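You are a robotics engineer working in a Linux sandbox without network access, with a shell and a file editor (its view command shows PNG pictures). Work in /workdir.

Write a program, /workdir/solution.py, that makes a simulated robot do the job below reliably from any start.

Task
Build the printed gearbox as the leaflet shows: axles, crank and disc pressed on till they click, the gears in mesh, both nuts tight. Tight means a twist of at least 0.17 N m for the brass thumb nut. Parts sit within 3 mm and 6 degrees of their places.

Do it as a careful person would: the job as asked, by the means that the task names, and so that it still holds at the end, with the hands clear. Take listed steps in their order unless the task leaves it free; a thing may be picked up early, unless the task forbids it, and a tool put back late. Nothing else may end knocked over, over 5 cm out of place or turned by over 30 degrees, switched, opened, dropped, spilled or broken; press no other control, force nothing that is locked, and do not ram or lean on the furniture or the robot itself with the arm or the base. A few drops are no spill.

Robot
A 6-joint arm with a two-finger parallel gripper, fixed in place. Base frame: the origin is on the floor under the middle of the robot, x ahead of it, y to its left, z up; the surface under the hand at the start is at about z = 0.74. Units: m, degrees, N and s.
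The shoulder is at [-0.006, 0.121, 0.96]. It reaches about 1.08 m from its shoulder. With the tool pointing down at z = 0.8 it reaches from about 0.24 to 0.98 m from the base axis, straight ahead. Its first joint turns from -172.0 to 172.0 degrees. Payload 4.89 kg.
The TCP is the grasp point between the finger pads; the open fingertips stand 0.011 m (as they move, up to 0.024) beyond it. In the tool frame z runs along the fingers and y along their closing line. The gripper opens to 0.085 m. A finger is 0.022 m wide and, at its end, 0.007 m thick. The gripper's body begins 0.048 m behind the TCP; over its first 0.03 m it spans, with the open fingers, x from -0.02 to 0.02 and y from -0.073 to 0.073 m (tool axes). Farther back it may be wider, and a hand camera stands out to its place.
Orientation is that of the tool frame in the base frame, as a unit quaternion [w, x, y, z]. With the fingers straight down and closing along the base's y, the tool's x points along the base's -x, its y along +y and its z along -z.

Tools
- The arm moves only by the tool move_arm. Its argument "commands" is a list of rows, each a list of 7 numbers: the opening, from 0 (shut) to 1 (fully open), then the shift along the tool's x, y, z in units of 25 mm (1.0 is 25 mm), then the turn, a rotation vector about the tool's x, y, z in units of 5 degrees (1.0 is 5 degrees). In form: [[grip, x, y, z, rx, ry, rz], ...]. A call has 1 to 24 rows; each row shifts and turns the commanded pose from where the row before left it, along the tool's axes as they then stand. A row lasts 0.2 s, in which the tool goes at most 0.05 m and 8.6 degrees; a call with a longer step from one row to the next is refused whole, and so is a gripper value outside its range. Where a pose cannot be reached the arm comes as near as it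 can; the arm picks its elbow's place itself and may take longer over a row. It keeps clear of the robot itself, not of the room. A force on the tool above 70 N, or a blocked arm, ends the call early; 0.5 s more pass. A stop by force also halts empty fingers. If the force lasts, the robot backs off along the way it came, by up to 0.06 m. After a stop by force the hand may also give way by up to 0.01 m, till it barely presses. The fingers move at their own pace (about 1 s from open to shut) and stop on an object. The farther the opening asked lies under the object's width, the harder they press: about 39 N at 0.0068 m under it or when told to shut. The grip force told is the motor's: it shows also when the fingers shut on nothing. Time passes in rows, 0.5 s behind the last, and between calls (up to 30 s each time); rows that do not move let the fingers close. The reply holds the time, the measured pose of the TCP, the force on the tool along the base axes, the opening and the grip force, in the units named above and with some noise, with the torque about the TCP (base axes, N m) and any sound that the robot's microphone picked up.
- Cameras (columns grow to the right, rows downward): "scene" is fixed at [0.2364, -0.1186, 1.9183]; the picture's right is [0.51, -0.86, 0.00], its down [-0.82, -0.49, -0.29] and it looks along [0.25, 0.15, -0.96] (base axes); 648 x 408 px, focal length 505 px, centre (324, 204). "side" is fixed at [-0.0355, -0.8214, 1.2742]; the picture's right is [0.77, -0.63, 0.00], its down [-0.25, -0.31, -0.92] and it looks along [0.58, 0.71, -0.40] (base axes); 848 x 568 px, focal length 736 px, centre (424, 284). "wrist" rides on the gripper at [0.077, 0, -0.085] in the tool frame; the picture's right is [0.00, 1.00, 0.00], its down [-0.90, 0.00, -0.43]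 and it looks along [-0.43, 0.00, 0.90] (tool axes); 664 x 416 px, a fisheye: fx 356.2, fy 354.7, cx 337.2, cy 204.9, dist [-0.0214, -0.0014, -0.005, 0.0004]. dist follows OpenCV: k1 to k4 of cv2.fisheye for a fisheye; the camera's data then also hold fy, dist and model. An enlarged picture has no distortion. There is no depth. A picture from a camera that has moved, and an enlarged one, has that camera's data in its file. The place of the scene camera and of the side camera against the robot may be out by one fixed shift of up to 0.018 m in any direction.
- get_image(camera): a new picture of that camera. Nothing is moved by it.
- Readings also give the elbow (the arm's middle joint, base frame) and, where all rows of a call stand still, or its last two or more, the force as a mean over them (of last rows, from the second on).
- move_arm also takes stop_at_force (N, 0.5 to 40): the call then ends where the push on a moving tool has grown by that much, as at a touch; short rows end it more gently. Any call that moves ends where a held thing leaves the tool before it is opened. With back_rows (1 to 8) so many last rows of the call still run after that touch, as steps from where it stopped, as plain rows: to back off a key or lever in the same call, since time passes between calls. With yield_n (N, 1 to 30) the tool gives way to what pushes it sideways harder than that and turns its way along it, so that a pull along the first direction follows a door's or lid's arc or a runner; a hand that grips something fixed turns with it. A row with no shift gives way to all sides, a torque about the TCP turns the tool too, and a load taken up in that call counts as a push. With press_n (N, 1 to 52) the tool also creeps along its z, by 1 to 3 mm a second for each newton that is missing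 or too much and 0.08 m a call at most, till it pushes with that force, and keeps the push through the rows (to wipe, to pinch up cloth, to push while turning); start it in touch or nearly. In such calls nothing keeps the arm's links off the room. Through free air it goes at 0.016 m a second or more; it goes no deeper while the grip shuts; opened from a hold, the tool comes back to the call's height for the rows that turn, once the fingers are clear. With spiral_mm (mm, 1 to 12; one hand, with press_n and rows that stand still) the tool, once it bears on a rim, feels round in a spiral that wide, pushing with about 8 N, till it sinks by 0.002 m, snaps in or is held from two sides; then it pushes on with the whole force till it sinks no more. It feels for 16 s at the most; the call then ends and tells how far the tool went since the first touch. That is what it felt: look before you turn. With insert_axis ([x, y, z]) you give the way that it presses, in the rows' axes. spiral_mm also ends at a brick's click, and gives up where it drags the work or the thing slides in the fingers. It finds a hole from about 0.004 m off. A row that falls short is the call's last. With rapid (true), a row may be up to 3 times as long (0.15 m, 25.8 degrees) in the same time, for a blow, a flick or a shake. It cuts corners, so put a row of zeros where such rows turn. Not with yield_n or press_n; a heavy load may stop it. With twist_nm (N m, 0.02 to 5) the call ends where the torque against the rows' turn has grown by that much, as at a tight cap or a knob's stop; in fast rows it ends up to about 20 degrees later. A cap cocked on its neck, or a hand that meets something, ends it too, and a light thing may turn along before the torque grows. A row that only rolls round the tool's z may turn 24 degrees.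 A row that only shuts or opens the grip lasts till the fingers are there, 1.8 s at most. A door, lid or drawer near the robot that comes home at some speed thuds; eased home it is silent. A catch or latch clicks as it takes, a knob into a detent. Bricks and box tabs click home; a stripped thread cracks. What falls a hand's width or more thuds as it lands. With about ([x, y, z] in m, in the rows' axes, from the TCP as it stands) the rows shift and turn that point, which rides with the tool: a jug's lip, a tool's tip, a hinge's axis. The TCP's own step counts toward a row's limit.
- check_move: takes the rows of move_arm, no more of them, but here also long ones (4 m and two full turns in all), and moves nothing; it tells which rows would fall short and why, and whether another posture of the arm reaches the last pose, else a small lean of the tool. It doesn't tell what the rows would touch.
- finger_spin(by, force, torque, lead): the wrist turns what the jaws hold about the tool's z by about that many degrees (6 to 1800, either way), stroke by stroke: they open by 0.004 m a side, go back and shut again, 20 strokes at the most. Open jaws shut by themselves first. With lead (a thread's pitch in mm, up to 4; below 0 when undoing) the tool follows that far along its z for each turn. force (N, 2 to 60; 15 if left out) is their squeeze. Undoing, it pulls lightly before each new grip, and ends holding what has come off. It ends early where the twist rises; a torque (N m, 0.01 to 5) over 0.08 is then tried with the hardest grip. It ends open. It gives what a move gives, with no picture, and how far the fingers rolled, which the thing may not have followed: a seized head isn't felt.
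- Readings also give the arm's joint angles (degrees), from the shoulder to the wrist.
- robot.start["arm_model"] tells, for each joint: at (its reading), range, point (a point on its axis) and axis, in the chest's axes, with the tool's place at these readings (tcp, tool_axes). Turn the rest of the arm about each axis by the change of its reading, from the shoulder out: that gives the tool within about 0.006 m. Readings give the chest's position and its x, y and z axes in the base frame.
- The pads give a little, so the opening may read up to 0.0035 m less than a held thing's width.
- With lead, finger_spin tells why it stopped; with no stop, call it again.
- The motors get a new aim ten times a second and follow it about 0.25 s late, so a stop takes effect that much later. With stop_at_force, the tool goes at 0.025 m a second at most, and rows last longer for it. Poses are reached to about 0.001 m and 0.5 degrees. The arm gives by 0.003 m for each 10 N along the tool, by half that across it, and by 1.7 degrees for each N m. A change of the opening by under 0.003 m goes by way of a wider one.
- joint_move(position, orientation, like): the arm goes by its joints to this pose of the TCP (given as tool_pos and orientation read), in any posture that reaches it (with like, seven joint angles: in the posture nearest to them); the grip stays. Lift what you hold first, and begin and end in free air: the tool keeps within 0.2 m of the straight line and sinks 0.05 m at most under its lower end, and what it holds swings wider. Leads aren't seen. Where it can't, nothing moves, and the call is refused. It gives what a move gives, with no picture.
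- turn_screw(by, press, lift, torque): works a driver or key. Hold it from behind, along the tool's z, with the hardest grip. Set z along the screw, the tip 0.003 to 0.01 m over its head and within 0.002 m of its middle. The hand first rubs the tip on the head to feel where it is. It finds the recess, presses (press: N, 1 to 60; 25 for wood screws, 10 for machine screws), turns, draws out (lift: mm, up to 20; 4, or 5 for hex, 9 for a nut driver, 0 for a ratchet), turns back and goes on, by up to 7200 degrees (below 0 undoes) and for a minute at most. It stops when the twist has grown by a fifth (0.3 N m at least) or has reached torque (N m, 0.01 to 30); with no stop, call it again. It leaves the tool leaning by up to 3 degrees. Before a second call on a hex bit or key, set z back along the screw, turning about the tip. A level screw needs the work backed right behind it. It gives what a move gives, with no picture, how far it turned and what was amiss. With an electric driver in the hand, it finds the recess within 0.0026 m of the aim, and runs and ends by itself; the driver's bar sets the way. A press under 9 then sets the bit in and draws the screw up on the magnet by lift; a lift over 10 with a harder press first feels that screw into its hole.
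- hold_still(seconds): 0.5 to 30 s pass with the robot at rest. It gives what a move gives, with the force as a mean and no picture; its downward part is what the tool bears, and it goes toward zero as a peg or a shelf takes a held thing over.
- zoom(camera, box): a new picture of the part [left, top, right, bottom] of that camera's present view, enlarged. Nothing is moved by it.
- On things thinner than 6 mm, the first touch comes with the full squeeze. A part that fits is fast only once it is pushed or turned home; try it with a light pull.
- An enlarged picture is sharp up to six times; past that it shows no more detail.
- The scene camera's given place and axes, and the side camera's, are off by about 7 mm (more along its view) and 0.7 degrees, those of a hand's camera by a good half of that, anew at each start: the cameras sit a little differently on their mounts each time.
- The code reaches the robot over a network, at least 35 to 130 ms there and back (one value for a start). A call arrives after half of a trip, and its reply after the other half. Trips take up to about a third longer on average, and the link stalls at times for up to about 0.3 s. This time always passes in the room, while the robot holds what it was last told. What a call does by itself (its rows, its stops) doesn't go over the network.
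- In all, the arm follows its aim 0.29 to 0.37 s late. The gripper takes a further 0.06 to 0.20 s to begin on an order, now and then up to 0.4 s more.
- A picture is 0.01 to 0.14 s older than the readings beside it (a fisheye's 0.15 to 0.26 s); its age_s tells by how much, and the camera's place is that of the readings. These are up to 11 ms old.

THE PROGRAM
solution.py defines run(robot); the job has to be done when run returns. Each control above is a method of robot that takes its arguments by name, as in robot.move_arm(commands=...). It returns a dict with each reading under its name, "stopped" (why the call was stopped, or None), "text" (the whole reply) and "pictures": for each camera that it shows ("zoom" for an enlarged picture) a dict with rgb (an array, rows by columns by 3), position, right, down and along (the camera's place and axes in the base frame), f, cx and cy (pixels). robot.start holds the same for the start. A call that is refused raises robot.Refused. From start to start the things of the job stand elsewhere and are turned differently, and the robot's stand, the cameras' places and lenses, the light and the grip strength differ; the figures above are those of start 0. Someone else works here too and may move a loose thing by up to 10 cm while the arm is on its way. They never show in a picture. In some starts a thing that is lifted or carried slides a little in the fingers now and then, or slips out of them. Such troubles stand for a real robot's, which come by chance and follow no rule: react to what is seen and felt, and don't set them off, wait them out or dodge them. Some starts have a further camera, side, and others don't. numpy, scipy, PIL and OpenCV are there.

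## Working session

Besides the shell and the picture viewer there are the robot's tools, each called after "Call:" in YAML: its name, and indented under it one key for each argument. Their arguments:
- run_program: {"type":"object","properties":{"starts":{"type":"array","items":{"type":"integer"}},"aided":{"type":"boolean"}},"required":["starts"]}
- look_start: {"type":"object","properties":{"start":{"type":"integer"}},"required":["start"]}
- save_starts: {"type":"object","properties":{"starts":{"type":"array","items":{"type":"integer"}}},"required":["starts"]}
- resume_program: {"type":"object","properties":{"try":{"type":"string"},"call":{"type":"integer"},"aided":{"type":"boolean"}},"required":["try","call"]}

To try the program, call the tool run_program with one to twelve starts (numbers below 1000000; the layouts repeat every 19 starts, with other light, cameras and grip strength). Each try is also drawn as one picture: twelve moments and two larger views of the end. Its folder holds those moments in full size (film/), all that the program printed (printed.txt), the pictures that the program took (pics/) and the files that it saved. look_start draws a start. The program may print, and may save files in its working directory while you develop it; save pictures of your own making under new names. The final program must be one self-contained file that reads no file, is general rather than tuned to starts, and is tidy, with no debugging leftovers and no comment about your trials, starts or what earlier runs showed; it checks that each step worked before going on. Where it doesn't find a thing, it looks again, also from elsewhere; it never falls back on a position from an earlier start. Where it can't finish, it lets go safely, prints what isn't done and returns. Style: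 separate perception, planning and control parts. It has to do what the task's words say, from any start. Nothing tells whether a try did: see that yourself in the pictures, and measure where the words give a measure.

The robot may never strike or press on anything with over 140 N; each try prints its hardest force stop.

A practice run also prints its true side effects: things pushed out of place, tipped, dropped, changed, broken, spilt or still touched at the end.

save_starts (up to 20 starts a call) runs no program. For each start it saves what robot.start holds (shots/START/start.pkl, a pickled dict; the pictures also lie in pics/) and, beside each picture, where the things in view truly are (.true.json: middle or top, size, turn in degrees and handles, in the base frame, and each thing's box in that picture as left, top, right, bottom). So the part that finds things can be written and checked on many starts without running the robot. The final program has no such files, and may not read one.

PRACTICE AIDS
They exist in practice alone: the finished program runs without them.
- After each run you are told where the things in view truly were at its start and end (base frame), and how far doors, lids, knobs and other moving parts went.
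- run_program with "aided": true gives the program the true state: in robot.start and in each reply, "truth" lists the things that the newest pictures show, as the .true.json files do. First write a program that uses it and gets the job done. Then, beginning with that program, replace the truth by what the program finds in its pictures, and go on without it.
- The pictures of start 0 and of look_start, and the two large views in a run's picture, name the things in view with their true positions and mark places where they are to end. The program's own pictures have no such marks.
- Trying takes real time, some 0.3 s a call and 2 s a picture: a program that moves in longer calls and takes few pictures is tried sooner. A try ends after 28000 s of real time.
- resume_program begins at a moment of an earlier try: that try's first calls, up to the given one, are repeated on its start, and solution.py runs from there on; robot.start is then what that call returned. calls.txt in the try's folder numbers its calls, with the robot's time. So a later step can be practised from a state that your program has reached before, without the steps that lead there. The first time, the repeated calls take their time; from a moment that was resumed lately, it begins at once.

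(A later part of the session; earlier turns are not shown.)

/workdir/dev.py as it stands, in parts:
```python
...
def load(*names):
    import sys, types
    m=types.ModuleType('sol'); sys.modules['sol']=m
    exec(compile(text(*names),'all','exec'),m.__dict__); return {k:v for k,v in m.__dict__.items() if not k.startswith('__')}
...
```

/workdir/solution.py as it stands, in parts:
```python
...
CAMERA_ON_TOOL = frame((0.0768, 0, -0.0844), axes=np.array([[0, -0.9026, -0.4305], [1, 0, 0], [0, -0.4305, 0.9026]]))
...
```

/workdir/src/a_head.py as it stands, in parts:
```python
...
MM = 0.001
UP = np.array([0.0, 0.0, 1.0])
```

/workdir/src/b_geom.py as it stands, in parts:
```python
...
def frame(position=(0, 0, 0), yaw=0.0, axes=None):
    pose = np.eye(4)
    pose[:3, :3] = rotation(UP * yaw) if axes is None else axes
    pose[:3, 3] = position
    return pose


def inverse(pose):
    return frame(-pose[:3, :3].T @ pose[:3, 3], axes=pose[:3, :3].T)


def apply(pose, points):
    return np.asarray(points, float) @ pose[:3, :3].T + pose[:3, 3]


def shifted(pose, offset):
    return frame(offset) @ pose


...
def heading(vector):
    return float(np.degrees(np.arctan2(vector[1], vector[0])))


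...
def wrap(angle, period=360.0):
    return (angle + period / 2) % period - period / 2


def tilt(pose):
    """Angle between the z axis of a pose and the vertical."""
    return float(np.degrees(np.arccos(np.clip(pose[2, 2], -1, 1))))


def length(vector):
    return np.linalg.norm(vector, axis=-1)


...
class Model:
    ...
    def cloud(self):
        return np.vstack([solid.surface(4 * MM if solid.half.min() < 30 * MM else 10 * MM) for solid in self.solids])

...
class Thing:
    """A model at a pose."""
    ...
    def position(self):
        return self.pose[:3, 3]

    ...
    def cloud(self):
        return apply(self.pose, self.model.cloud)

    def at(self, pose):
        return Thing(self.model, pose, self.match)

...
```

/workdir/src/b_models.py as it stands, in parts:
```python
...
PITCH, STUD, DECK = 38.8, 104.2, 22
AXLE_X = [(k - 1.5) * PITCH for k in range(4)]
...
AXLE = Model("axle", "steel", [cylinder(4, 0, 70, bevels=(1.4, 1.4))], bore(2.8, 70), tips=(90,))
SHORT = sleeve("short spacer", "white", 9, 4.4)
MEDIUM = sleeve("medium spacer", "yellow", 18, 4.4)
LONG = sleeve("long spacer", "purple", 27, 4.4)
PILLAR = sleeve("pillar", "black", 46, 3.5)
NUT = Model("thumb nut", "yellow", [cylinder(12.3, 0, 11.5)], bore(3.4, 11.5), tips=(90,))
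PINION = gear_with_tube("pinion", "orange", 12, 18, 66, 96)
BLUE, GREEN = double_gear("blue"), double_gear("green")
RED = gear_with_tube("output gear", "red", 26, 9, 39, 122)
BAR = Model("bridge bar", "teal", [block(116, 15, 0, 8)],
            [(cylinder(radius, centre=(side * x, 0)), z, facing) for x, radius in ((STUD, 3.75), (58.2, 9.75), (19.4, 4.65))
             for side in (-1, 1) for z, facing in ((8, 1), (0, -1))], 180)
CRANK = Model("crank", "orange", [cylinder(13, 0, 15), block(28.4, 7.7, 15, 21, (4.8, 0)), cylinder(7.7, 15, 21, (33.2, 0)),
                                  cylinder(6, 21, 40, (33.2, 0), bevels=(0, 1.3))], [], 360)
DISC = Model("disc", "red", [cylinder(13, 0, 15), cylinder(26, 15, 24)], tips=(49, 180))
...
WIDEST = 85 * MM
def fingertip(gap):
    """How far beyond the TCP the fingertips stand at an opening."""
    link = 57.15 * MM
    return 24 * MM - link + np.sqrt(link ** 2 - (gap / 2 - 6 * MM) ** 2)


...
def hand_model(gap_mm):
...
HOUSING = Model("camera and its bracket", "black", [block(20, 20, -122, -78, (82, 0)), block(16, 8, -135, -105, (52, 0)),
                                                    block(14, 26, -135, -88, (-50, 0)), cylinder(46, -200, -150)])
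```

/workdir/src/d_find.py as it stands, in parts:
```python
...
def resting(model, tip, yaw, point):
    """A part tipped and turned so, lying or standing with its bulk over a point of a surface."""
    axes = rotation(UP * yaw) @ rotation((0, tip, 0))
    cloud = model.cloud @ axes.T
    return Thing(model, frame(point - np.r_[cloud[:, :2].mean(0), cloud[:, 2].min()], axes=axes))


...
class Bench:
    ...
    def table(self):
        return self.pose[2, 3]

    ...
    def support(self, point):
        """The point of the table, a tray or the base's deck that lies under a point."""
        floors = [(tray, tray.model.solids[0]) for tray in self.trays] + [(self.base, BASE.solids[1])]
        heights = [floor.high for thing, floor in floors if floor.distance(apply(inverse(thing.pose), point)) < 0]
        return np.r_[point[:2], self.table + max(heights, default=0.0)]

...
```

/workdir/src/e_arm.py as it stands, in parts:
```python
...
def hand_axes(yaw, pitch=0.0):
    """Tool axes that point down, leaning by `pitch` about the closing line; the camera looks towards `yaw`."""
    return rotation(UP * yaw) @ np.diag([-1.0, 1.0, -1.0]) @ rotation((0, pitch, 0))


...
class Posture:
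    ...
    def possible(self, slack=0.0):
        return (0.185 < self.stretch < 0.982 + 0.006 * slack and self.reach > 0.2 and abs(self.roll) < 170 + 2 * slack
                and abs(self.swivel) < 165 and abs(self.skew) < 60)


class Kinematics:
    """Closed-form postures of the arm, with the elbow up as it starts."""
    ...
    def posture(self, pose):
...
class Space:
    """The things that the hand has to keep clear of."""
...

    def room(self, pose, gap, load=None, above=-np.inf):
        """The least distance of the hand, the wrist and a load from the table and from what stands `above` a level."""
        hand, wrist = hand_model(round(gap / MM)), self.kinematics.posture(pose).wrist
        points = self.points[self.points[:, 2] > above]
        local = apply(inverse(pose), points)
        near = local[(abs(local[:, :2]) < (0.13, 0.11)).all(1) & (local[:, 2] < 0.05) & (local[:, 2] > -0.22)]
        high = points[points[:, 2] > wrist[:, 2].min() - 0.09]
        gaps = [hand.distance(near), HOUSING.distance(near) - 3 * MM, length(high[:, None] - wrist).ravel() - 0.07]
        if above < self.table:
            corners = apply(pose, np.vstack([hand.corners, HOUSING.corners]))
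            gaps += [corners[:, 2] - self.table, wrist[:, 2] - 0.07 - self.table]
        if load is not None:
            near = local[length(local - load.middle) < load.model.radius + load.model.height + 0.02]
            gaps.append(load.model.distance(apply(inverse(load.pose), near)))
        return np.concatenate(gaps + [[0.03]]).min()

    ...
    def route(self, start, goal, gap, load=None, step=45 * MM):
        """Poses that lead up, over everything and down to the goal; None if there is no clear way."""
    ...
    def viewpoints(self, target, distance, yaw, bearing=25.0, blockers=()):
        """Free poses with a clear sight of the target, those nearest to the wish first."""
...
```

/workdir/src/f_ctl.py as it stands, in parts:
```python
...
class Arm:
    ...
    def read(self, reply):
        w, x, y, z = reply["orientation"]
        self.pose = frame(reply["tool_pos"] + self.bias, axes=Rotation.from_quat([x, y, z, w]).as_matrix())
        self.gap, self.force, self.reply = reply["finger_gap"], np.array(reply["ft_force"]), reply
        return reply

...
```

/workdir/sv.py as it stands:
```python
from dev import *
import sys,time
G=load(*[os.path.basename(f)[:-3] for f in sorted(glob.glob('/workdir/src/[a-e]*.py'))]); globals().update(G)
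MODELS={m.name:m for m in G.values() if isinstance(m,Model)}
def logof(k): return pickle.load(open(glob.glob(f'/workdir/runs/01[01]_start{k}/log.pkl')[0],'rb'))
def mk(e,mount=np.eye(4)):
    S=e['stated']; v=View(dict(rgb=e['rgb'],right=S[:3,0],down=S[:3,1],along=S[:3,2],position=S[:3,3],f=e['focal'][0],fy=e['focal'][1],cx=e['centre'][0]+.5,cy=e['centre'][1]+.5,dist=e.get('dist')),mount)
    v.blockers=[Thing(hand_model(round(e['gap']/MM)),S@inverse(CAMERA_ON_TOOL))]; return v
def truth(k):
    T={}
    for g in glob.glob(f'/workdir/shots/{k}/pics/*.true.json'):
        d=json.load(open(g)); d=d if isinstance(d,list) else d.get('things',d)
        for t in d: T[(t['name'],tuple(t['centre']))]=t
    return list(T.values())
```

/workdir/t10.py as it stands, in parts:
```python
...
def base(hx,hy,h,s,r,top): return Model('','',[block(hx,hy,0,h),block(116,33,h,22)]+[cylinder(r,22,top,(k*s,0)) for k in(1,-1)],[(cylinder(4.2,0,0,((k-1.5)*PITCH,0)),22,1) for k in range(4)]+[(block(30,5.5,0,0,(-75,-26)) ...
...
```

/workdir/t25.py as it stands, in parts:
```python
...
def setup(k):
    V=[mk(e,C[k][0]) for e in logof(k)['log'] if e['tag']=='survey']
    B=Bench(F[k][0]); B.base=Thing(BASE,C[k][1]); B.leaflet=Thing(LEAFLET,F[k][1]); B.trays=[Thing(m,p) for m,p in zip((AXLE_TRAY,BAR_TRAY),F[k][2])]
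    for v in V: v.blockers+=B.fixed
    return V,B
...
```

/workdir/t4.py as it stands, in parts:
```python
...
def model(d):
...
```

```bash
cd /workdir && cat > src/e_plan.py <<'EOF'


@dataclass
class Hold:
    """Where the pads bear on a part (mm): their distance, the stretch of its axis, and the level of the fingertips."""
    width: float
    zone: tuple
    level: float
    yaws: tuple = tuple(range(0, 360, 15))


BY_SMALL_WHEEL, BY_BIG_WHEEL = Hold(27.4, (9, 18), 10, tuple(range(15, 360, 30))), Hold(56, (0, 9), -2)
HOLDS = {AXLE: [Hold(8, (10, 70), 45)], SHORT: [Hold(18, (0, 9), 1.5)], MEDIUM: [Hold(18, (0, 18), 4)],
         LONG: [Hold(18, (0, 27), 13)], PILLAR: [Hold(18, (0, 46), 30)], NUT: [Hold(24.6, (0, 11.5), 2)],
         PINION: [Hold(17.8, (18, 66), 46)], RED: [Hold(17.8, (9, 39), 20), BY_BIG_WHEEL],
         BLUE: [BY_SMALL_WHEEL, BY_BIG_WHEEL], GREEN: [BY_SMALL_WHEEL, BY_BIG_WHEEL],
         BAR: [Hold(30, (0, 8), -4, (0, 180))], DISC: [Hold(52, (15, 24), 12)],
         CRANK: [Hold(26, (0, 15), 2, (0, 180, -20, 20, 160, 200))]}


@dataclass
class Step:
    """A part's place (mm): along the base, the height of its foot over the deck, and the height at which it enters."""
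    model: Model
    x: float
    seat: float
    entry: float = 56
    clicks: bool = False

    @property
    def place(self):
        return np.array([self.x, 0, DECK + self.seat]) * MM

    def __str__(self):
        return f"the {self.model.name} at x = {self.x:.0f} mm"


STEPS = [*(Step(AXLE, x, -14, 0, clicks=True) for x in AXLE_X),
         Step(SHORT, AXLE_X[1], 0), Step(MEDIUM, AXLE_X[2], 0), Step(LONG, AXLE_X[3], 0),
         Step(PINION, AXLE_X[0], 0), Step(BLUE, AXLE_X[1], 9), Step(GREEN, AXLE_X[2], 18), Step(RED, AXLE_X[3], 27),
         Step(PILLAR, -STUD, 0, 68), Step(PILLAR, STUD, 0, 68), Step(MEDIUM, AXLE_X[1], 27), Step(SHORT, AXLE_X[2], 36),
         Step(BAR, 0, 46, 68), Step(NUT, -STUD, 54, 68), Step(NUT, STUD, 54, 68),
         Step(DISC, AXLE_X[3], 55, 66, clicks=True), Step(CRANK, AXLE_X[0], 55, 66, clicks=True)]
DRIVEN_BY = {BLUE: PINION, GREEN: BLUE, RED: GREEN}
TOOTH = 360 / 26
HOVER = 80 * MM    # the height over the deck at which a part is lined up


@dataclass
class Grip:
    pose: np.ndarray
    width: float
    opening: float
    direct: bool    # whether the part can go to its place without being set down first


def upright_pitch(held):
    """The lean of the tool at which the part in the hand stands upright."""
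    return float(np.degrees(np.arctan2(held.pose[0, 2], -held.pose[2, 2])))


def lowest(pose, gap):
    """The height of the lowest point of the hand, with a margin for the camera."""
    return min(apply(pose, hand_model(round(gap / MM)).corners)[:, 2].min(), apply(pose, HOUSING.corners)[:, 2].min() - 4 * MM)


def setting(held, width):
    """How best to set a part down: the cost, the tool's lean, and its height over the table."""
    options = []
    for tip in range(-120, 121, 5):
        pitch = upright_pitch(held) + tip
        if abs(pitch) < 66:
            pose = frame(axes=hand_axes(0, pitch))
            part, hand = -apply(pose, held.cloud)[:, 2].min(), 1.2 * MM - lowest(pose, width)
            options.append((abs(tip) / 8 + max(0, hand - part) / (2 * MM) + max(0, abs(pitch) - 50) / 10, pitch, max(part, hand)))
    return min(options, default=(np.inf, 0, 0))


class Planner:
    """Chooses grips, and the poses of the hand at a part's place, from what is known of the bench."""

    def __init__(self, kinematics, bench):
        self.kinematics, self.bench = kinematics, bench

    def space(self, *extra, without=None):
        loose = [part for part in self.bench.loose if part is not without]
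        return Space(self.kinematics, self.bench.table, [*self.bench.fixed, *loose, *extra])

    def reaches(self, pose, rise):
        return all(self.kinematics.posture(shifted(pose, UP * z)).possible() for z in (0, rise))

    def wanted_yaw(self, model):
        """The turn that a part should have on the base, and the period after which it is as good again."""
        if model in DRIVEN_BY:
            driver = next(part for part in self.bench.fitted if part.model is DRIVEN_BY[model])
            return TOOTH / 2 - driver.yaw * 12 / 26, TOOTH
        return 0, model.period if model in (BAR, CRANK) else 0

    def seated(self, held, step, yaw):
        """The pose of the tool, turned about so, at which the part in the hand is in its place."""
        base, (wanted, period) = self.bench.base, self.wanted_yaw(step.model)
        pose = frame(axes=hand_axes(yaw, upright_pitch(held)))
        if period:
            pose = frame(yaw=wrap(base.yaw + wanted - held.at(pose @ held.pose).yaw, period)) @ pose
        return shifted(pose, apply(base.pose, step.place) - apply(pose, held.position))

    def seating(self, held, width, step):
        """The best such pose, with the fingers across the base if they can be; None if there is none."""
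        space, options = self.space(), []
        for turn in sorted(range(0, 360, 15), key=lambda turn: abs(wrap(turn, 180))):
            pose = self.seated(held, step, self.bench.base.yaw + turn)
            roll = abs(self.kinematics.posture(pose).roll)
            if self.reaches(pose, HOVER - step.seat * MM) and roll < (140 if step.model is NUT else 163):
                floor = pose[2, 3] - fingertip(width) - 12 * MM
                room = min(space.room(pose, gap, above=floor) for gap in (width, width + 10 * MM))
                if room > 0 and lowest(pose, width) > self.bench.table + 10 * MM:
                    options.append((abs(wrap(turn, 180)) / 30 + roll / 180 + max(0, 1 - room / (3 * MM)), len(options), pose))
            if options and min(options)[0] < abs(wrap(turn, 180)) / 30:
                break
        return min(options)[2] if options else None

    def parking(self, held, width, near):
        """A pose of the tool that sets the part down on a free spot within easy reach; None if there is none."""
        _, pitch, height = setting(held, width)
        space, origin = self.space(), self.kinematics.origin
        runs = [np.arange(low + 0.1, high - 0.1, 0.02) for low, high in BENCH_TOP]
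        spots = [self.bench.support(apply(self.bench.pose, (x, y, 0))) for x, y in product(*runs)]
        spots = [spot for spot in spots if 0.42 < length((spot - origin)[:2]) < 0.75]
        for spot in sorted(spots, key=lambda spot: length(spot - near)):
            others = space.points[space.points[:, 2] > spot[2] + MM]
            if spot[2] > self.bench.table + 10 * MM or length((others - spot)[:, :2]).min() < held.model.radius + 0.04:
                continue
            for turn in sorted(range(-180, 180, 30), key=abs):
                pose = frame(UP * (spot[2] + height), axes=hand_axes(heading(spot - origin) + turn, pitch))
                pose = shifted(pose, (spot - apply(pose, held.middle)) * [1, 1, 0])
                if self.reaches(pose, 0.08) and space.room(pose, width + 20 * MM, above=spot[2] + MM) > 12 * MM:
                    return pose
        return None

    def grip_options(self, part):
        """Ways to take a part with their costs, the cheapest first: hold, yaw, lean, shift across, lift and spare opening."""
        axis, options = part.pose[:3, 2], []
        for rank, hold in enumerate(HOLDS[part.model]):
            yaws = part.yaw + np.array(hold.yaws) if abs(axis[2]) > 0.96 else heading(axis) + np.array([0, 180])
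            for yaw, pitch in product(yaws, (0, *(side * lean for lean in (8, 16, 24, 32, 40, 45, 50, 60) for side in (-1, 1)))):
                askew = np.degrees(np.arccos(np.clip(-hand_axes(yaw, pitch)[:, 2] @ axis, -1, 1)))
                cost = 3 * rank + askew / 10 + max(0, abs(pitch) - 45) / 5 + (2 if pitch else 0)
                options += [(cost + abs(shift) / 5 + lift / 4 + (14 - spare) / 8, hold, yaw, pitch, shift * MM, lift * MM, spare * MM)
                            for shift, lift, spare in product((0, -4, 4, -8, 8), (0, 2, 4, 8), (14, 7))]
        return sorted(options, key=lambda option: option[0])

    def grip(self, part, step):
        """The best grip on a part for a step; None if there is none."""
        ground = self.bench.support(part.middle)[2]
        around, itself = self.space(without=part), Space(self.kinematics, ground, [part])
        around.keep_near(part.middle, 0.4)
        best, least = None, np.inf
        for cost, hold, yaw, pitch, shift, lift, spare in self.grip_options(part):
            if cost >= least:
                break
            width, axes = hold.width * MM, hand_axes(yaw, pitch)
            first, last = max(hold.level, hold.zone[0]), hold.zone[1]
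            pinch = apply(part.pose, UP * (first + last) / 2 * MM)
            pose = frame(pinch + axes @ (shift, 0, ((first + last) / 2 - hold.level) * MM - fingertip(width)), axes=axes)
            pose = shifted(pose, UP * (lift + max(0, ground + 1.2 * MM - lowest(pose, width))))
            held = part.at(inverse(pose) @ part.pose)
            line = apply(held.pose, np.outer(np.arange(hold.zone[0] + 0.5, hold.zone[1]), UP) * MM)
            contact = ((abs(line[:, 0]) < 9.5 * MM) & (line[:, 2] < fingertip(width)) & (line[:, 2] > -0.015)).sum()
            cost += 2 * max(0, 1 - contact / (last - first))
            if contact < 3 or cost >= least or not self.reaches(pose, part.model.height + 0.02):
                continue
            room = min(around.room(pose, gap, above=ground + MM) for gap in (width + spare, width + 2 * MM))
            cost += max(0, 7 - room / MM) / 2 + abs(self.kinematics.posture(pose).roll) / 400
            if room < MM or cost >= least or itself.room(pose, width + 3 * MM, above=ground) < 0.2 * MM:
                continue
            plain = hold is HOLDS[part.model][0] and abs(upright_pitch(held)) < 3 and not (shift and part.model is NUT)
            direct = (plain or part.model in (AXLE, BAR)) and self.seating(held, width, step) is not None
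            if not direct:
                cost += np.inf if part.model is AXLE else 3 + setting(held, width)[0]
            if cost < least:
                best, least = Grip(pose, width, width + spare, direct), cost
        return best
EOF
python - <<'EOF'
s=open('/workdir/src/e_arm.py').read()
s=s.replace('''    def room(self, pose, gap''','''    def keep_near(self, point, reach):
        self.points = self.points[length(self.points - point) < reach]

    def room(self, pose, gap''')
open('/workdir/src/e_arm.py','w').write(s)
EOF
cat > t30.py <<'EOF'
from t25 import *
for k in map(int,sys.argv[1:]):
    V,B=setup(k); B.loose=[Thing(MODELS[n],p,m) for n,p,m in pickle.load(open(f'v/parts{k}.pkl','rb')) if m>.45]
    K=Kinematics(pickle.load(open(f'shots/{k}/start.pkl','rb'))); P=Planner(K,B); out=[]; T0=time.time()
    cur=frame((.45,.2,1.0),axes=hand_axes(0))
    def go(p,gap,load=None,without=None):
        global cur
        r=P.space(without=without).route(cur,p,gap,load); cur=p
        return '' if r is not None else ' NOROUTE'
    for st in STEPS:
        part=max((p for p in B.loose if p.model is st.model),key=lambda p:p.match); t0=time.time(); txt=''
        for rep in range(3):
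            sp=P.space(); vp=next(sp.viewpoints(part.middle,.2,heading(part.middle-K.origin),20,[t for t in sp.things if t is not part]),None)
            if vp is None: txt+=' NOVIEW'
            else:
                d=length(apply(vp,CAMERA_ON_TOOL[:3,3])-part.middle); txt+=go(vp,WIDEST)+(f' d{d:.2f}' if d>.21 else '')
            g=P.grip(part,st)
            if g is None: txt+=' NOGRIP'; break
            held=part.at(inverse(g.pose)@part.pose); pitch=180-tilt(g.pose)
            txt+=go(shifted(g.pose,UP*(part.cloud[:,2].max()+.008-lowest(g.pose,g.width))),g.opening)
            room=P.space(without=part).room(g.pose,g.opening,above=B.support(part.middle)[2]+MM)
            h=HOLDS[st.model][0]; dz=fingertip(g.width)-held.position[2]+h.level*MM
            if pitch>1 or room<.005 or abs(held.position[0])>.001 or g.opening-g.width<.01 or abs(dz)>.001: txt+=f' [p{pitch:.0f} x{held.position[0]*1000:.0f} dz{-dz*1000:.0f} r{room*1000:.0f} s{(g.opening-g.width)*1000:.0f}]'
            B.loose.remove(part); cur=shifted(g.pose,UP*.03)
            if g.direct: break
            pk=P.parking(held,g.width,part.middle)
            if pk is None: txt+=' NOPARK'; break
            txt+=' park%.0f,%.1f'%(setting(held,g.width)[1],setting(held,g.width)[0])+go(shifted(pk,UP*.02),g.width,held); part=resting(st.model,0,0,B.support(apply(pk,held.middle))); part.match=1; B.loose.append(part); cur=shifted(pk,UP*.06)
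        if g is not None and g.direct:
            s=P.seating(held,g.width,st); tw=wrap(heading(s[:3,1])-90-B.base.yaw,180); txt+=go(shifted(s,UP*(HOVER-st.seat*MM)),g.width,held)
            if abs(tw)>8: txt+=f' turn{tw:.0f}'
        B.fitted.append(Thing(st.model,frame(st.place)))
        if time.time()-t0>5: txt+=f' {time.time()-t0:.0f}s'
        if txt: out.append(st.model.name.split()[0]+txt)
    print(k,f'{time.time()-T0:.0f}s','; '.join(out),flush=True)
EOF
export OMP_NUM_THREADS=1 OPENBLAS_NUM_THREADS=1; (python t30.py 0 1 2 3 4 5 6 7 8 > v/o1.txt 2>&1 &  python t30.py 9 10 11 12 13 14 15 16 17 18 > v/o2.txt 2>&1; wait); cat v/o1.txt v/o2.txt
```

```text
0 10s pillar [p0 x4 dz-0 r24 s14]; bridge [p0 x0 dz4 r9 s14]; crank turn20
1 43s axle [p0 x-4 dz-0 r30 s14]; long d0.25 [p24 x8 dz-2 r8 s14] park-24,0.0 12s; pillar [p24 x15 dz-3 r26 s14] park-24,0.0 10s; medium [p45 x-4 dz0 r2 s7] park35,1.2 8s; bridge [p0 x0 dz4 r9 s14]; thumb [p8 x1 dz1 r10 s14] park-8,0.0 6s; crank turn20
2 14s medium [p16 x3 dz-0 r30 s14] park-16,0.0 6s; bridge [p0 x0 dz4 r9 s14]; crank [p0 x0 dz8 r6 s14] turn-20
3 10s bridge [p0 x0 dz4 r9 s14]; crank turn-20
4 19s medium [p0 x4 dz0 r6 s14]; medium [p16 x3 dz-0 r30 s14] park-16,0.0 9s; bridge [p0 x0 dz4 r9 s14]; thumb d0.25
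5 39s axle [p0 x-4 dz-0 r22 s14]; axle [p8 x8 dz-1 r30 s14]; short d0.25 NOGRIP 12s; short d0.25 NOGRIP 11s; bridge [p0 x0 dz4 r9 s14]; thumb [p24 x4 dz2 r20 s14] park-24,0.0 9s
6 21s pinion [p8 x8 dz-1 r30 s14] park-8,0.0 10s; bridge [p8 x1 dz4 r7 s14]; thumb d0.25; crank NOGRIP
7 10s blue NOROUTE NOROUTE; bridge [p0 x0 dz4 r9 s14]
8 37s output [p8 x4 dz-0 r29 s14] park-8,0.0 9s; pillar [p0 x-4 dz0 r30 s14]; short NOGRIP 21s; bridge [p0 x0 dz4 r9 s14]; crank turn20
9 11s medium [p0 x-8 dz-0 r6 s14]; bridge [p0 x0 dz4 r9 s14]; crank turn20
10 18s short [p0 x-8 dz0 r6 s14]; bridge [p0 x0 dz4 r9 s14]; thumb [p16 x2 dz2 r30 s14] park-16,0.0 7s; crank [p0 x-8 dz-0 r23 s14]
11 9s bridge [p0 x0 dz4 r9 s14]
12 27s axle [p8 x8 dz-1 r30 s14]; pillar [p16 x10 dz-1 r27 s14] park-16,0.0 8s; bridge [p0 x0 dz4 r9 s14]; thumb [p0 x0 dz4 r2 s14] 10s; crank turn20
13 11s bridge [p0 x0 dz4 r9 s14]; crank [p0 x4 dz-0 r7 s14] turn-20
14 47s short [p0 x8 dz0 r3 s14]; medium [p0 x0 dz8 r8 s14]; long [p8 x3 dz-0 r7 s14] park-8,0.0 8s; pillar [p8 x1 dz-0 r30 s14] park-8,0.0 11s; medium [p24 x5 dz0 r30 s14] park-24,0.0 7s; bridge [p0 x0 dz4 r9 s14]; thumb [p16 x2 dz2 r30 s14] park-16,0.0 6s
15 16s short [p0 x-4 dz0 r12 s14]; medium [p0 x-8 dz-0 r10 s14]; blue d0.25; short [p16 x2 dz2 r20 s14] park-16,0.0 6s; bridge [p0 x0 dz4 r9 s14]; crank turn20
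16 9s medium [p0 x-4 dz-0 r6 s14]; short NOROUTE; bridge [p0 x0 dz4 r9 s14]; crank turn20
17 31s pillar [p16 x10 dz-1 r21 s14] park-16,0.0 11s; medium [p32 x7 dz-0 r30 s14] park-32,0.0 7s; short [p0 x8 dz0 r9 s14]; bridge [p0 x0 dz4 r9 s14]; thumb [p0 x0 dz0 r4 s14]; crank NOGRIP
18 10s medium [p0 x-4 dz0 r8 s14]; bridge [p0 x0 dz4 r9 s14]; crank [p0 x0 dz8 r6 s14] turn20
```

```bash
cd /workdir && python - <<'EOF'
s=open('/workdir/src/e_plan.py').read()
s=s.replace('''    yaws: tuple = tuple(range(0, 360, 15))
''','''    yaws: tuple = tuple(range(0, 360, 15))
    x: float = 0
''')
s=s.replace("CRANK: [Hold(26, (0, 15), 2, (0, 180, -20, 20, 160, 200))]}","CRANK: [Hold(26, (0, 15), 2, (0, 180)), Hold(12, (21, 40), 24, x=33.2)]}")
s=s.replace("pinch = apply(part.pose, UP * (first + last) / 2 * MM)","pinch = apply(part.pose, np.array([hold.x, 0, (first + last) / 2]) * MM)")
s=s.replace("line = apply(held.pose, np.outer(np.arange(hold.zone[0] + 0.5, hold.zone[1]), UP) * MM)","line = apply(held.pose, [(hold.x * MM, 0, z * MM) for z in np.arange(hold.zone[0] + 0.5, hold.zone[1])])")
s=s.replace("(0, 2, 4, 8), (14, 7))","(0, 2, 4.5, 8), (14, 7))").replace("if room < MM or cost","if room < 0.6 * MM or cost")
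s=s.replace("BAR: [Hold(30, (0, 8), -4, (0, 180))]","BAR: [Hold(30, (0, 8), -2, (0, 180))]")
open('/workdir/src/e_plan.py','w').write(s)
s=open('/workdir/t30.py').read()
s=s.replace('''        r=P.space(without=without).route(cur,p,gap,load); cur=p
''','''        sp=P.space(without=without); r=sp.route(cur,p,gap,load)
        if r is None:
            for q in (cur,p): print('   ',q[:3,3],round(heading(q[:3,1])-90),round(180-tilt(q)),round(sp.room(q,gap,load),4),round(K.posture(q).stretch,3),round(K.posture(q).roll))
        cur=p
''')
open('/workdir/t30.py','w').write(s)
EOF
export OMP_NUM_THREADS=1 OPENBLAS_NUM_THREADS=1; (python t30.py 5 6 7 > v/o1.txt 2>&1 &  python t30.py 8 16 17 > v/o2.txt 2>&1; wait); cat v/o1.txt v/o2.txt
```

```text
5 55s axle [p0 x-4 dz-0 r22 s14]; axle [p8 x8 dz-1 r30 s14]; short d0.25 NOGRIP 18s; short d0.25 NOGRIP 15s; bridge [p0 x0 dz2 r9 s14]; thumb [p24 x4 dz2 r20 s14] park-24,0.0 13s
6 46s pinion [p8 x8 dz-1 r30 s14] park-8,0.0 17s; bridge [p8 x1 dz2 r7 s14]; thumb d0.25; crank [p24 x-2 dz26 r30 s14] park-24,0.0 14s
    [ 0.8637 -0.1507  0.8519] -70 0 0.0266 0.88 50
    [ 0.8609 -0.1428  0.7889] -49 0 0.0114 0.864 29
    [ 0.8609 -0.1428  0.8029] -49 0 0.0097 0.866 29
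    [0.5655 0.1166 0.8749] 82 0 0.0141 0.527 -84
7 16s blue NOROUTE NOROUTE; bridge [p0 x0 dz2 r9 s14]
8 41s output [p8 x4 dz-0 r29 s14] park-8,0.0 15s; pillar [p0 x-4 dz0 r30 s14]; short [p0 x0 dz4 r2 s14] 15s; bridge [p0 x0 dz2 r9 s14]
    [0.8819 0.3154 0.847 ] 61 0 0.0239 0.956 -48
    [0.8778 0.3081 0.7799] 15 0 0.0103 0.938 -3
16 14s medium [p0 x-4 dz-0 r6 s14]; short NOROUTE; bridge [p0 x0 dz2 r9 s14]
17 61s pillar [p16 x10 dz-1 r21 s14] park-16,0.0 19s; medium [p32 x7 dz-0 r30 s14] park-32,0.0 12s; short [p0 x8 dz0 r9 s14] 5s; bridge [p0 x0 dz2 r9 s14]; thumb [p0 x0 dz0 r4 s14]; crank [p16 x9 dz21 r30 s14] park-16,0.0 13s
```

```bash
cd /workdir && ls -la . src && cat src/a_head.py src/b_geom.py
```

```text
.:
total 268
drwxr-xr-x  8 agent agent  4096 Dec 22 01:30 .
drwxr-xr-x 22 root  root   4096 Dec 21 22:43 ..
-rw-r--r--  1 agent agent   482 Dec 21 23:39 cal005.pkl
-rw-r--r--  1 agent agent  6278 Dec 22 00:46 cal010.pkl
-rw-r--r--  1 agent agent  1040 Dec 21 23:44 dev.py
-rw-r--r--  1 agent agent   625 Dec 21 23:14 e1.py
-rw-r--r--  1 agent agent  2006 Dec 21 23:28 e2.py
-rw-r--r--  1 agent agent 12434 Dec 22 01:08 fix010.pkl
-rw-r--r--  1 agent agent  2483 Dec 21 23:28 lib0.py
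-rw-r--r--  1 agent agent   344 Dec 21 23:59 mkx.py
-rw-r--r--  1 agent agent   600 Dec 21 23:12 mont.py
drwxr-xr-x  2 agent agent  4096 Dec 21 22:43 pics
drwxr-xr-x 33 agent agent  4096 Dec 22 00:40 runs
drwxr-xr-x 21 agent agent  4096 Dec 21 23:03 shots
-rw-r--r--  1 agent agent   901 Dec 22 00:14 show.py
-rw-r--r--  1 agent agent 39878 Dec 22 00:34 solution.py
drwxr-xr-x  2 agent agent  4096 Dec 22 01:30 src
drwxr-xr-x  3 agent agent  4096 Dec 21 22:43 start0
-rw-r--r--  1 agent agent   877 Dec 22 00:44 sv.py
-rw-r--r--  1 agent agent   484 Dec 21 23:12 t1.py
-rw-r--r--  1 agent agent  3811 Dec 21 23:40 t10.py
-rw-r--r--  1 agent agent   489 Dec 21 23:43 t11.py
-rw-r--r--  1 agent agent   651 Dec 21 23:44 t12.py
-rw-r--r--  1 agent agent   586 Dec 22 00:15 t13.py
-rw-r--r--  1 agent agent  2593 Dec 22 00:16 t14.py
-rw-r--r--  1 agent agent   711 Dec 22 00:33 t15.py
-rw-r--r--  1 agent agent  1601 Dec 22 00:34 t16.py
-rw-r--r--  1 agent agent   474 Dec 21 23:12 t2.py
-rw-r--r--  1 agent agent   661 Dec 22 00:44 t20.py
-rw-r--r--  1 agent agent  1684 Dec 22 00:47 t21.py
-rw-r--r--  1 agent agent  1076 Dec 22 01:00 t22.py
-rw-r--r--  1 agent agent   813 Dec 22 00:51 t23.py
-rw-r--r--  1 agent agent   484 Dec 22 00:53 t24.py
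-rw-r--r--  1 agent agent  1434 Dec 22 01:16 t25.py
-rw-r--r--  1 agent agent   464 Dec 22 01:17 t26.py
-rw-r--r--  1 agent agent   736 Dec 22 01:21 t27.py
-rw-r--r--  1 agent agent   330 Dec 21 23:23 t3.py
-rw-r--r--  1 agent agent  2754 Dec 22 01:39 t30.py
-rw-r--r--  1 agent agent  3021 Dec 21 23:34 t4.py
-rw-r--r--  1 agent agent   418 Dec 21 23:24 t5.py
-rw-r--r--  1 agent agent   201 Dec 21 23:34 t6.py
-rw-r--r--  1 agent agent   763 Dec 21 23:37 t7.py
-rw-r--r--  1 agent agent  1802 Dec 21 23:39 t8.py
-rw-r--r--  1 agent agent  3103 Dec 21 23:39 t9.py
drwxr-xr-x  2 agent agent  4096 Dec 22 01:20 v
-rw-r--r--  1 agent agent  2202 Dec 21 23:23 vis0.py
-rw-r--r--  1 agent agent  5209 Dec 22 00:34 x1.py
-rw-r--r--  1 agent agent  2144 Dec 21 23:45 x1run.py
-rw-r--r--  1 agent agent   899 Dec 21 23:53 x2run.py
-rw-r--r--  1 agent agent  2163 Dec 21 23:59 x3run.py
-rw-r--r--  1 agent agent  3871 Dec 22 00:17 x4run.py
-rw-r--r--  1 agent agent  1989 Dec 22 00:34 x5run.py

src:
total 92
drwxr-xr-x 2 agent agent  4096 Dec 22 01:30 .
drwxr-xr-x 8 agent agent  4096 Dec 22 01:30 ..
-rw-r--r-- 1 agent agent   702 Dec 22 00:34 a_head.py
-rw-r--r-- 1 agent agent 10482 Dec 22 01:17 b_geom.py
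-rw-r--r-- 1 agent agent  4532 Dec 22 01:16 b_models.py
-rw-r--r-- 1 agent agent 13741 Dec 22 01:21 c_view.py
-rw-r--r-- 1 agent agent  9856 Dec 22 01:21 d_find.py
-rw-r--r-- 1 agent agent  8750 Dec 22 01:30 e_arm.py
-rw-r--r-- 1 agent agent 10103 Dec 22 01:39 e_plan.py
-rw-r--r-- 1 agent agent  4461 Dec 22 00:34 f_ctl.py
"""Builds the printed gearbox in the order of its leaflet.

Geometry    solid models of the parts, the fixtures and the hand
Perception  the hand camera finds things by colour and fits the models to their edges
Planning    reach, clearance, viewpoints and grips
Control     motions of the arm, and the picking and fitting of the parts

Lengths are in metres unless they are marked MM; angles are in degrees.
"""
import re
from dataclasses import dataclass, field
from functools import cached_property, lru_cache
from itertools import product

import cv2
import numpy as np
from scipy.optimize import least_squares
from scipy.spatial.transform import Rotation

MM = 0.001
UP = np.array([0.0, 0.0, 1.0])


# ======================================================================== geometry

def rotation(vector):
    """Matrix of a rotation vector given in degrees."""
    return cv2.Rodrigues(np.radians(np.asarray(vector, float)))[0]


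def rotation_vector(matrix):
    return Rotation.from_matrix(matrix[:3, :3]).as_rotvec(degrees=True)


def frame(position=(0, 0, 0), yaw=0.0, axes=None):
    pose = np.eye(4)
    pose[:3, :3] = rotation(UP * yaw) if axes is None else axes
    pose[:3, 3] = position
    return pose


def inverse(pose):
    return frame(-pose[:3, :3].T @ pose[:3, 3], axes=pose[:3, :3].T)


def apply(pose, points):
    return np.asarray(points, float) @ pose[:3, :3].T + pose[:3, 3]


def shifted(pose, offset):
    return frame(offset) @ pose


def turned(pose, vector, centre):
    """The pose turned by a rotation vector about a point."""
    turn = rotation(vector)
    return frame(centre - turn @ centre, axes=turn) @ pose


def heading(vector):
    return float(np.degrees(np.arctan2(vector[1], vector[0])))


def direction(yaw):
    return np.array([np.cos(np.radians(yaw)), np.sin(np.radians(yaw)), 0.0])


def wrap(angle, period=360.0):
    return (angle + period / 2) % period - period / 2


def tilt(pose):
    """Angle between the z axis of a pose and the vertical."""
    return float(np.degrees(np.arccos(np.clip(pose[2, 2], -1, 1))))


def length(vector):
    return np.linalg.norm(vector, axis=-1)


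class Solid:
    """An upright prism between two heights; it is given in millimetres."""

    def __init__(self, half, low, high, centre=(0, 0), round_=False, bevels=(0, 0)):
        self.half, self.centre = np.array(half) * MM, np.array(centre) * MM
        self.low, self.high, self.round, self.bevels = low * MM, high * MM, round_, np.array(bevels) * MM

    def outline(self):
        """Points along the rim and their outward normals."""
        if self.round:
            angle = np.linspace(0, 2 * np.pi, int(np.clip(self.half[0] * 5000, 24, 72)), False)
            normals = np.stack([np.cos(angle), np.sin(angle)], 1)
            return self.centre + normals * self.half, normals
        points, normals = [], []
        for normal in np.array([[1, 0], [0, 1], [-1, 0], [0, -1]]):
            along = normal[::-1] * self.half
            run = np.linspace(-0.88, 0.88, int(np.clip(length(along) * 700, 4, 50)))
            points.append(self.centre + normal * self.half + run[:, None] * along)
            normals.append(np.tile(normal, (len(run), 1)))
        return np.vstack(points), np.vstack(normals).astype(float)

    def distance(self, points):
        """Horizontal distance of points from the footprint, negative inside it."""
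        offset = points[..., :2] - self.centre
        if self.round:
            return length(offset) - self.half[0]
        outside = abs(offset) - self.half
        return length(np.maximum(outside, 0)) + np.minimum(outside.max(-1), 0)

    def surface(self, spacing):
        """Points that cover the walls and both faces."""
        runs = [np.linspace(-half, half, int(2 * half / spacing) + 2) for half in self.half]
        face = np.stack(np.meshgrid(*runs), -1).reshape(-1, 2)
        if self.round:
            radius = self.half[0] - self.distance(self.centre + self.half * [1, 0])
            rim = np.array([direction(a)[:2] for a in np.linspace(0, 360, int(7 * radius / spacing) + 5, False)]) * radius
            face = np.vstack([face[length(face) < radius], rim])
        else:
            rim = face[(abs(face) == self.half).any(1)]
        levels = np.linspace(self.low, self.high, int((self.high - self.low) / spacing) + 2)
        layers = [(face if z in (self.low, self.high) else rim, z) for z in levels]
        return np.vstack([np.column_stack([layer + self.centre, np.full(len(layer), z)]) for layer, z in layers])

    def hides(self, points, eye, skin=0.3 * MM):
        """Which of the lines from the points to the eye pass through the solid."""
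        start = (points - (*self.centre, (self.low + self.high) / 2)).T.copy()
        ray = (eye - points + 1e-12).T.copy()
        half = np.array([[*self.half, (self.high - self.low) / 2]]).T - skin
        first, second = (-half - start) / ray, (half - start) / ray
        enter, leave = np.minimum(first, second).max(0), np.maximum(first, second).min(0)
        if self.round:
            square = ray[0] ** 2 + ray[1] ** 2
            nearest = -(start[0] * ray[0] + start[1] * ray[1]) / square
            spread = nearest ** 2 - (start[0] ** 2 + start[1] ** 2 - half[0] ** 2) / square
            chord = np.sqrt(np.maximum(spread, 0))
            enter, leave = np.maximum(enter, nearest - chord), np.minimum(leave, nearest + chord)
        return np.maximum(enter, 0) < np.minimum(leave, 1)


def cylinder(radius, low=0, high=0, centre=(0, 0), bevels=(0, 0)):
    return Solid((radius, radius), low, high, centre, True, bevels)


def block(half_x, half_y, low=0, high=0, centre=(0, 0)):
    return Solid((half_x, half_y), low, high, centre)


class Cog(Solid):
    """A toothed wheel of module 2 with a tooth on the x axis."""

    def __init__(self, teeth, low, high):
        super().__init__((teeth - 2.5,) * 2, low, high, round_=True, bevels=(1.5, 1.5))
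        self.teeth = teeth

    def outline(self):
        root = self.half[0] / MM
        flank = [(root + 1.5, 1.45, 0.1, 1), (root + 3.3, 0.9, 0.3, 0.95)]
        tooth = np.array(flank + [(x, -y, nx, -ny) for x, y, nx, ny in flank] + [(root + 4.4, 0, 1, 0)])
        turns = [rotation(UP * 360 / self.teeth * k)[:2, :2].T for k in range(self.teeth)]
        return np.vstack([tooth[:, :2] @ t for t in turns]) * MM, np.vstack([tooth[:, 2:] @ t for t in turns])

    def distance(self, points):
        return super().distance(points) - 4.5 * MM


@dataclass(eq=False)
class Model:
    """The shape of a thing: solids, and outlines (holes, prints) marked on their faces."""
    name: str
    colour: str
    solids: list
    marks: list = field(default_factory=list)    # (solid, height in mm, +1 on an upper face or -1 on a lower one)
    period: float = 0.0                          # the turn after which it looks the same; 0 if it is round
    tips: tuple = ()                             # how far it may have tipped when it does not stand upright

    @cached_property
    def height(self):
        return max(solid.high for solid in self.solids)

    @cached_property
    def radius(self):
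        return max(length(solid.outline()[0]).max() for solid in self.solids)

    @cached_property
    def cloud(self):
        return np.vstack([solid.surface(4 * MM if solid.half.min() < 30 * MM else 10 * MM) for solid in self.solids])

    @cached_property
    def corners(self):
        return np.array([(*(solid.centre + solid.half * (x, y)), z) for solid in self.solids
                         for x, y, z in product((-1, 1), (-1, 1), (solid.low, solid.high))])

    @cached_property
    def box(self):
        low, high = self.corners.min(0) / MM, self.corners.max(0) / MM
        return block(*(high - low)[:2] / 2, low[2], high[2], (high + low)[:2] / 2)

    def distance(self, points):
        """Distance of points from the model, negative inside it."""
        nearest = np.full(len(points), np.inf)
        for solid in self.solids:
            across, upward = solid.distance(points), np.maximum(solid.low - points[:, 2], points[:, 2] - solid.high)
            outside = np.hypot(np.maximum(across, 0), np.maximum(upward, 0))
            nearest = np.minimum(nearest, outside + np.minimum(np.maximum(across, upward), 0))
        return nearest

    @cached_property
    def rims(self):
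        """All rims as rows of: point, outward normal, facing, and whether a wall starts there."""
        rims = [(s, z, facing, 1) for s in self.solids
                for z, facing in ((s.low + s.bevels[0], -1), (s.high - s.bevels[1], 1))]
        rims += [(s, z * MM, facing, 0) for s, z, facing in self.marks]
        rows = []
        for solid, z, facing, walled in rims:
            points, normals = solid.outline()
            one = np.ones((len(points), 1))
            rows.append(np.hstack([points, one * z, normals, one * 0, one * facing, one * walled]))
        return np.vstack(rows)

    def edges(self, eye):
        """Points, tangents and weights of the edges that face an eye given in the model's frame."""
        points, normals, facing, walled = self.rims[:, :3], self.rims[:, 3:6], self.rims[:, 6], self.rims[:, 7] > 0
        face = (eye[2] - points[:, 2]) * facing > 0
        wall = (((eye - points) * normals).sum(1) > 0) & walled
        shown = face | wall
        found = [(points[shown], np.cross(UP, normals[shown]), np.where(face & wall, 0.3, 1.0)[shown])]
        for solid in self.solids:
            away = eye[:2] - solid.centre
            if solid.round and not isinstance(solid, Cog) and length(away) > 1.5 * solid.half[0]:
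                spread = np.degrees(np.arccos(solid.half[0] / length(away)))
                count = int((solid.high - solid.low) * min(1.0, length(away) / abs(eye[2] - solid.high)) / (1.5 * MM))
                heights = np.linspace(solid.low, solid.high, count + 2)[1:-1]
                for side in (-spread, spread):
                    foot = np.r_[solid.centre, 0] + direction(heading(away) + side) * solid.half[0]
                    found.append((foot + heights[:, None] * UP, np.tile(UP, (count, 1)), np.ones(count)))
        return [np.concatenate(column) for column in zip(*found)]


@dataclass(eq=False)
class Thing:
    """A model at a pose."""
    model: Model
    pose: np.ndarray
    match: float = 0.0

    @property
    def position(self):
        return self.pose[:3, 3]

    @property
    def middle(self):
        return apply(self.pose, UP * self.model.height / 2)

    @property
    def yaw(self):
        return heading(self.pose[:3, 1]) - 90

    @property
    def cloud(self):
        return apply(self.pose, self.model.cloud)

    def at(self, pose):
        return Thing(self.model, pose, self.match)

    def distance(self, points):
        return self.model.distance(apply(inverse(self.pose), np.atleast_2d(points)))

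    def hides(self, points, eye):
        back = inverse(self.pose)
        points, eye = apply(back, points), apply(back, eye)
        hidden = self.model.box.hides(points, eye)
        if hidden.any():
            hidden[hidden] = np.any([solid.hides(points[hidden], eye) for solid in self.model.solids], axis=0)
        return hidden
```

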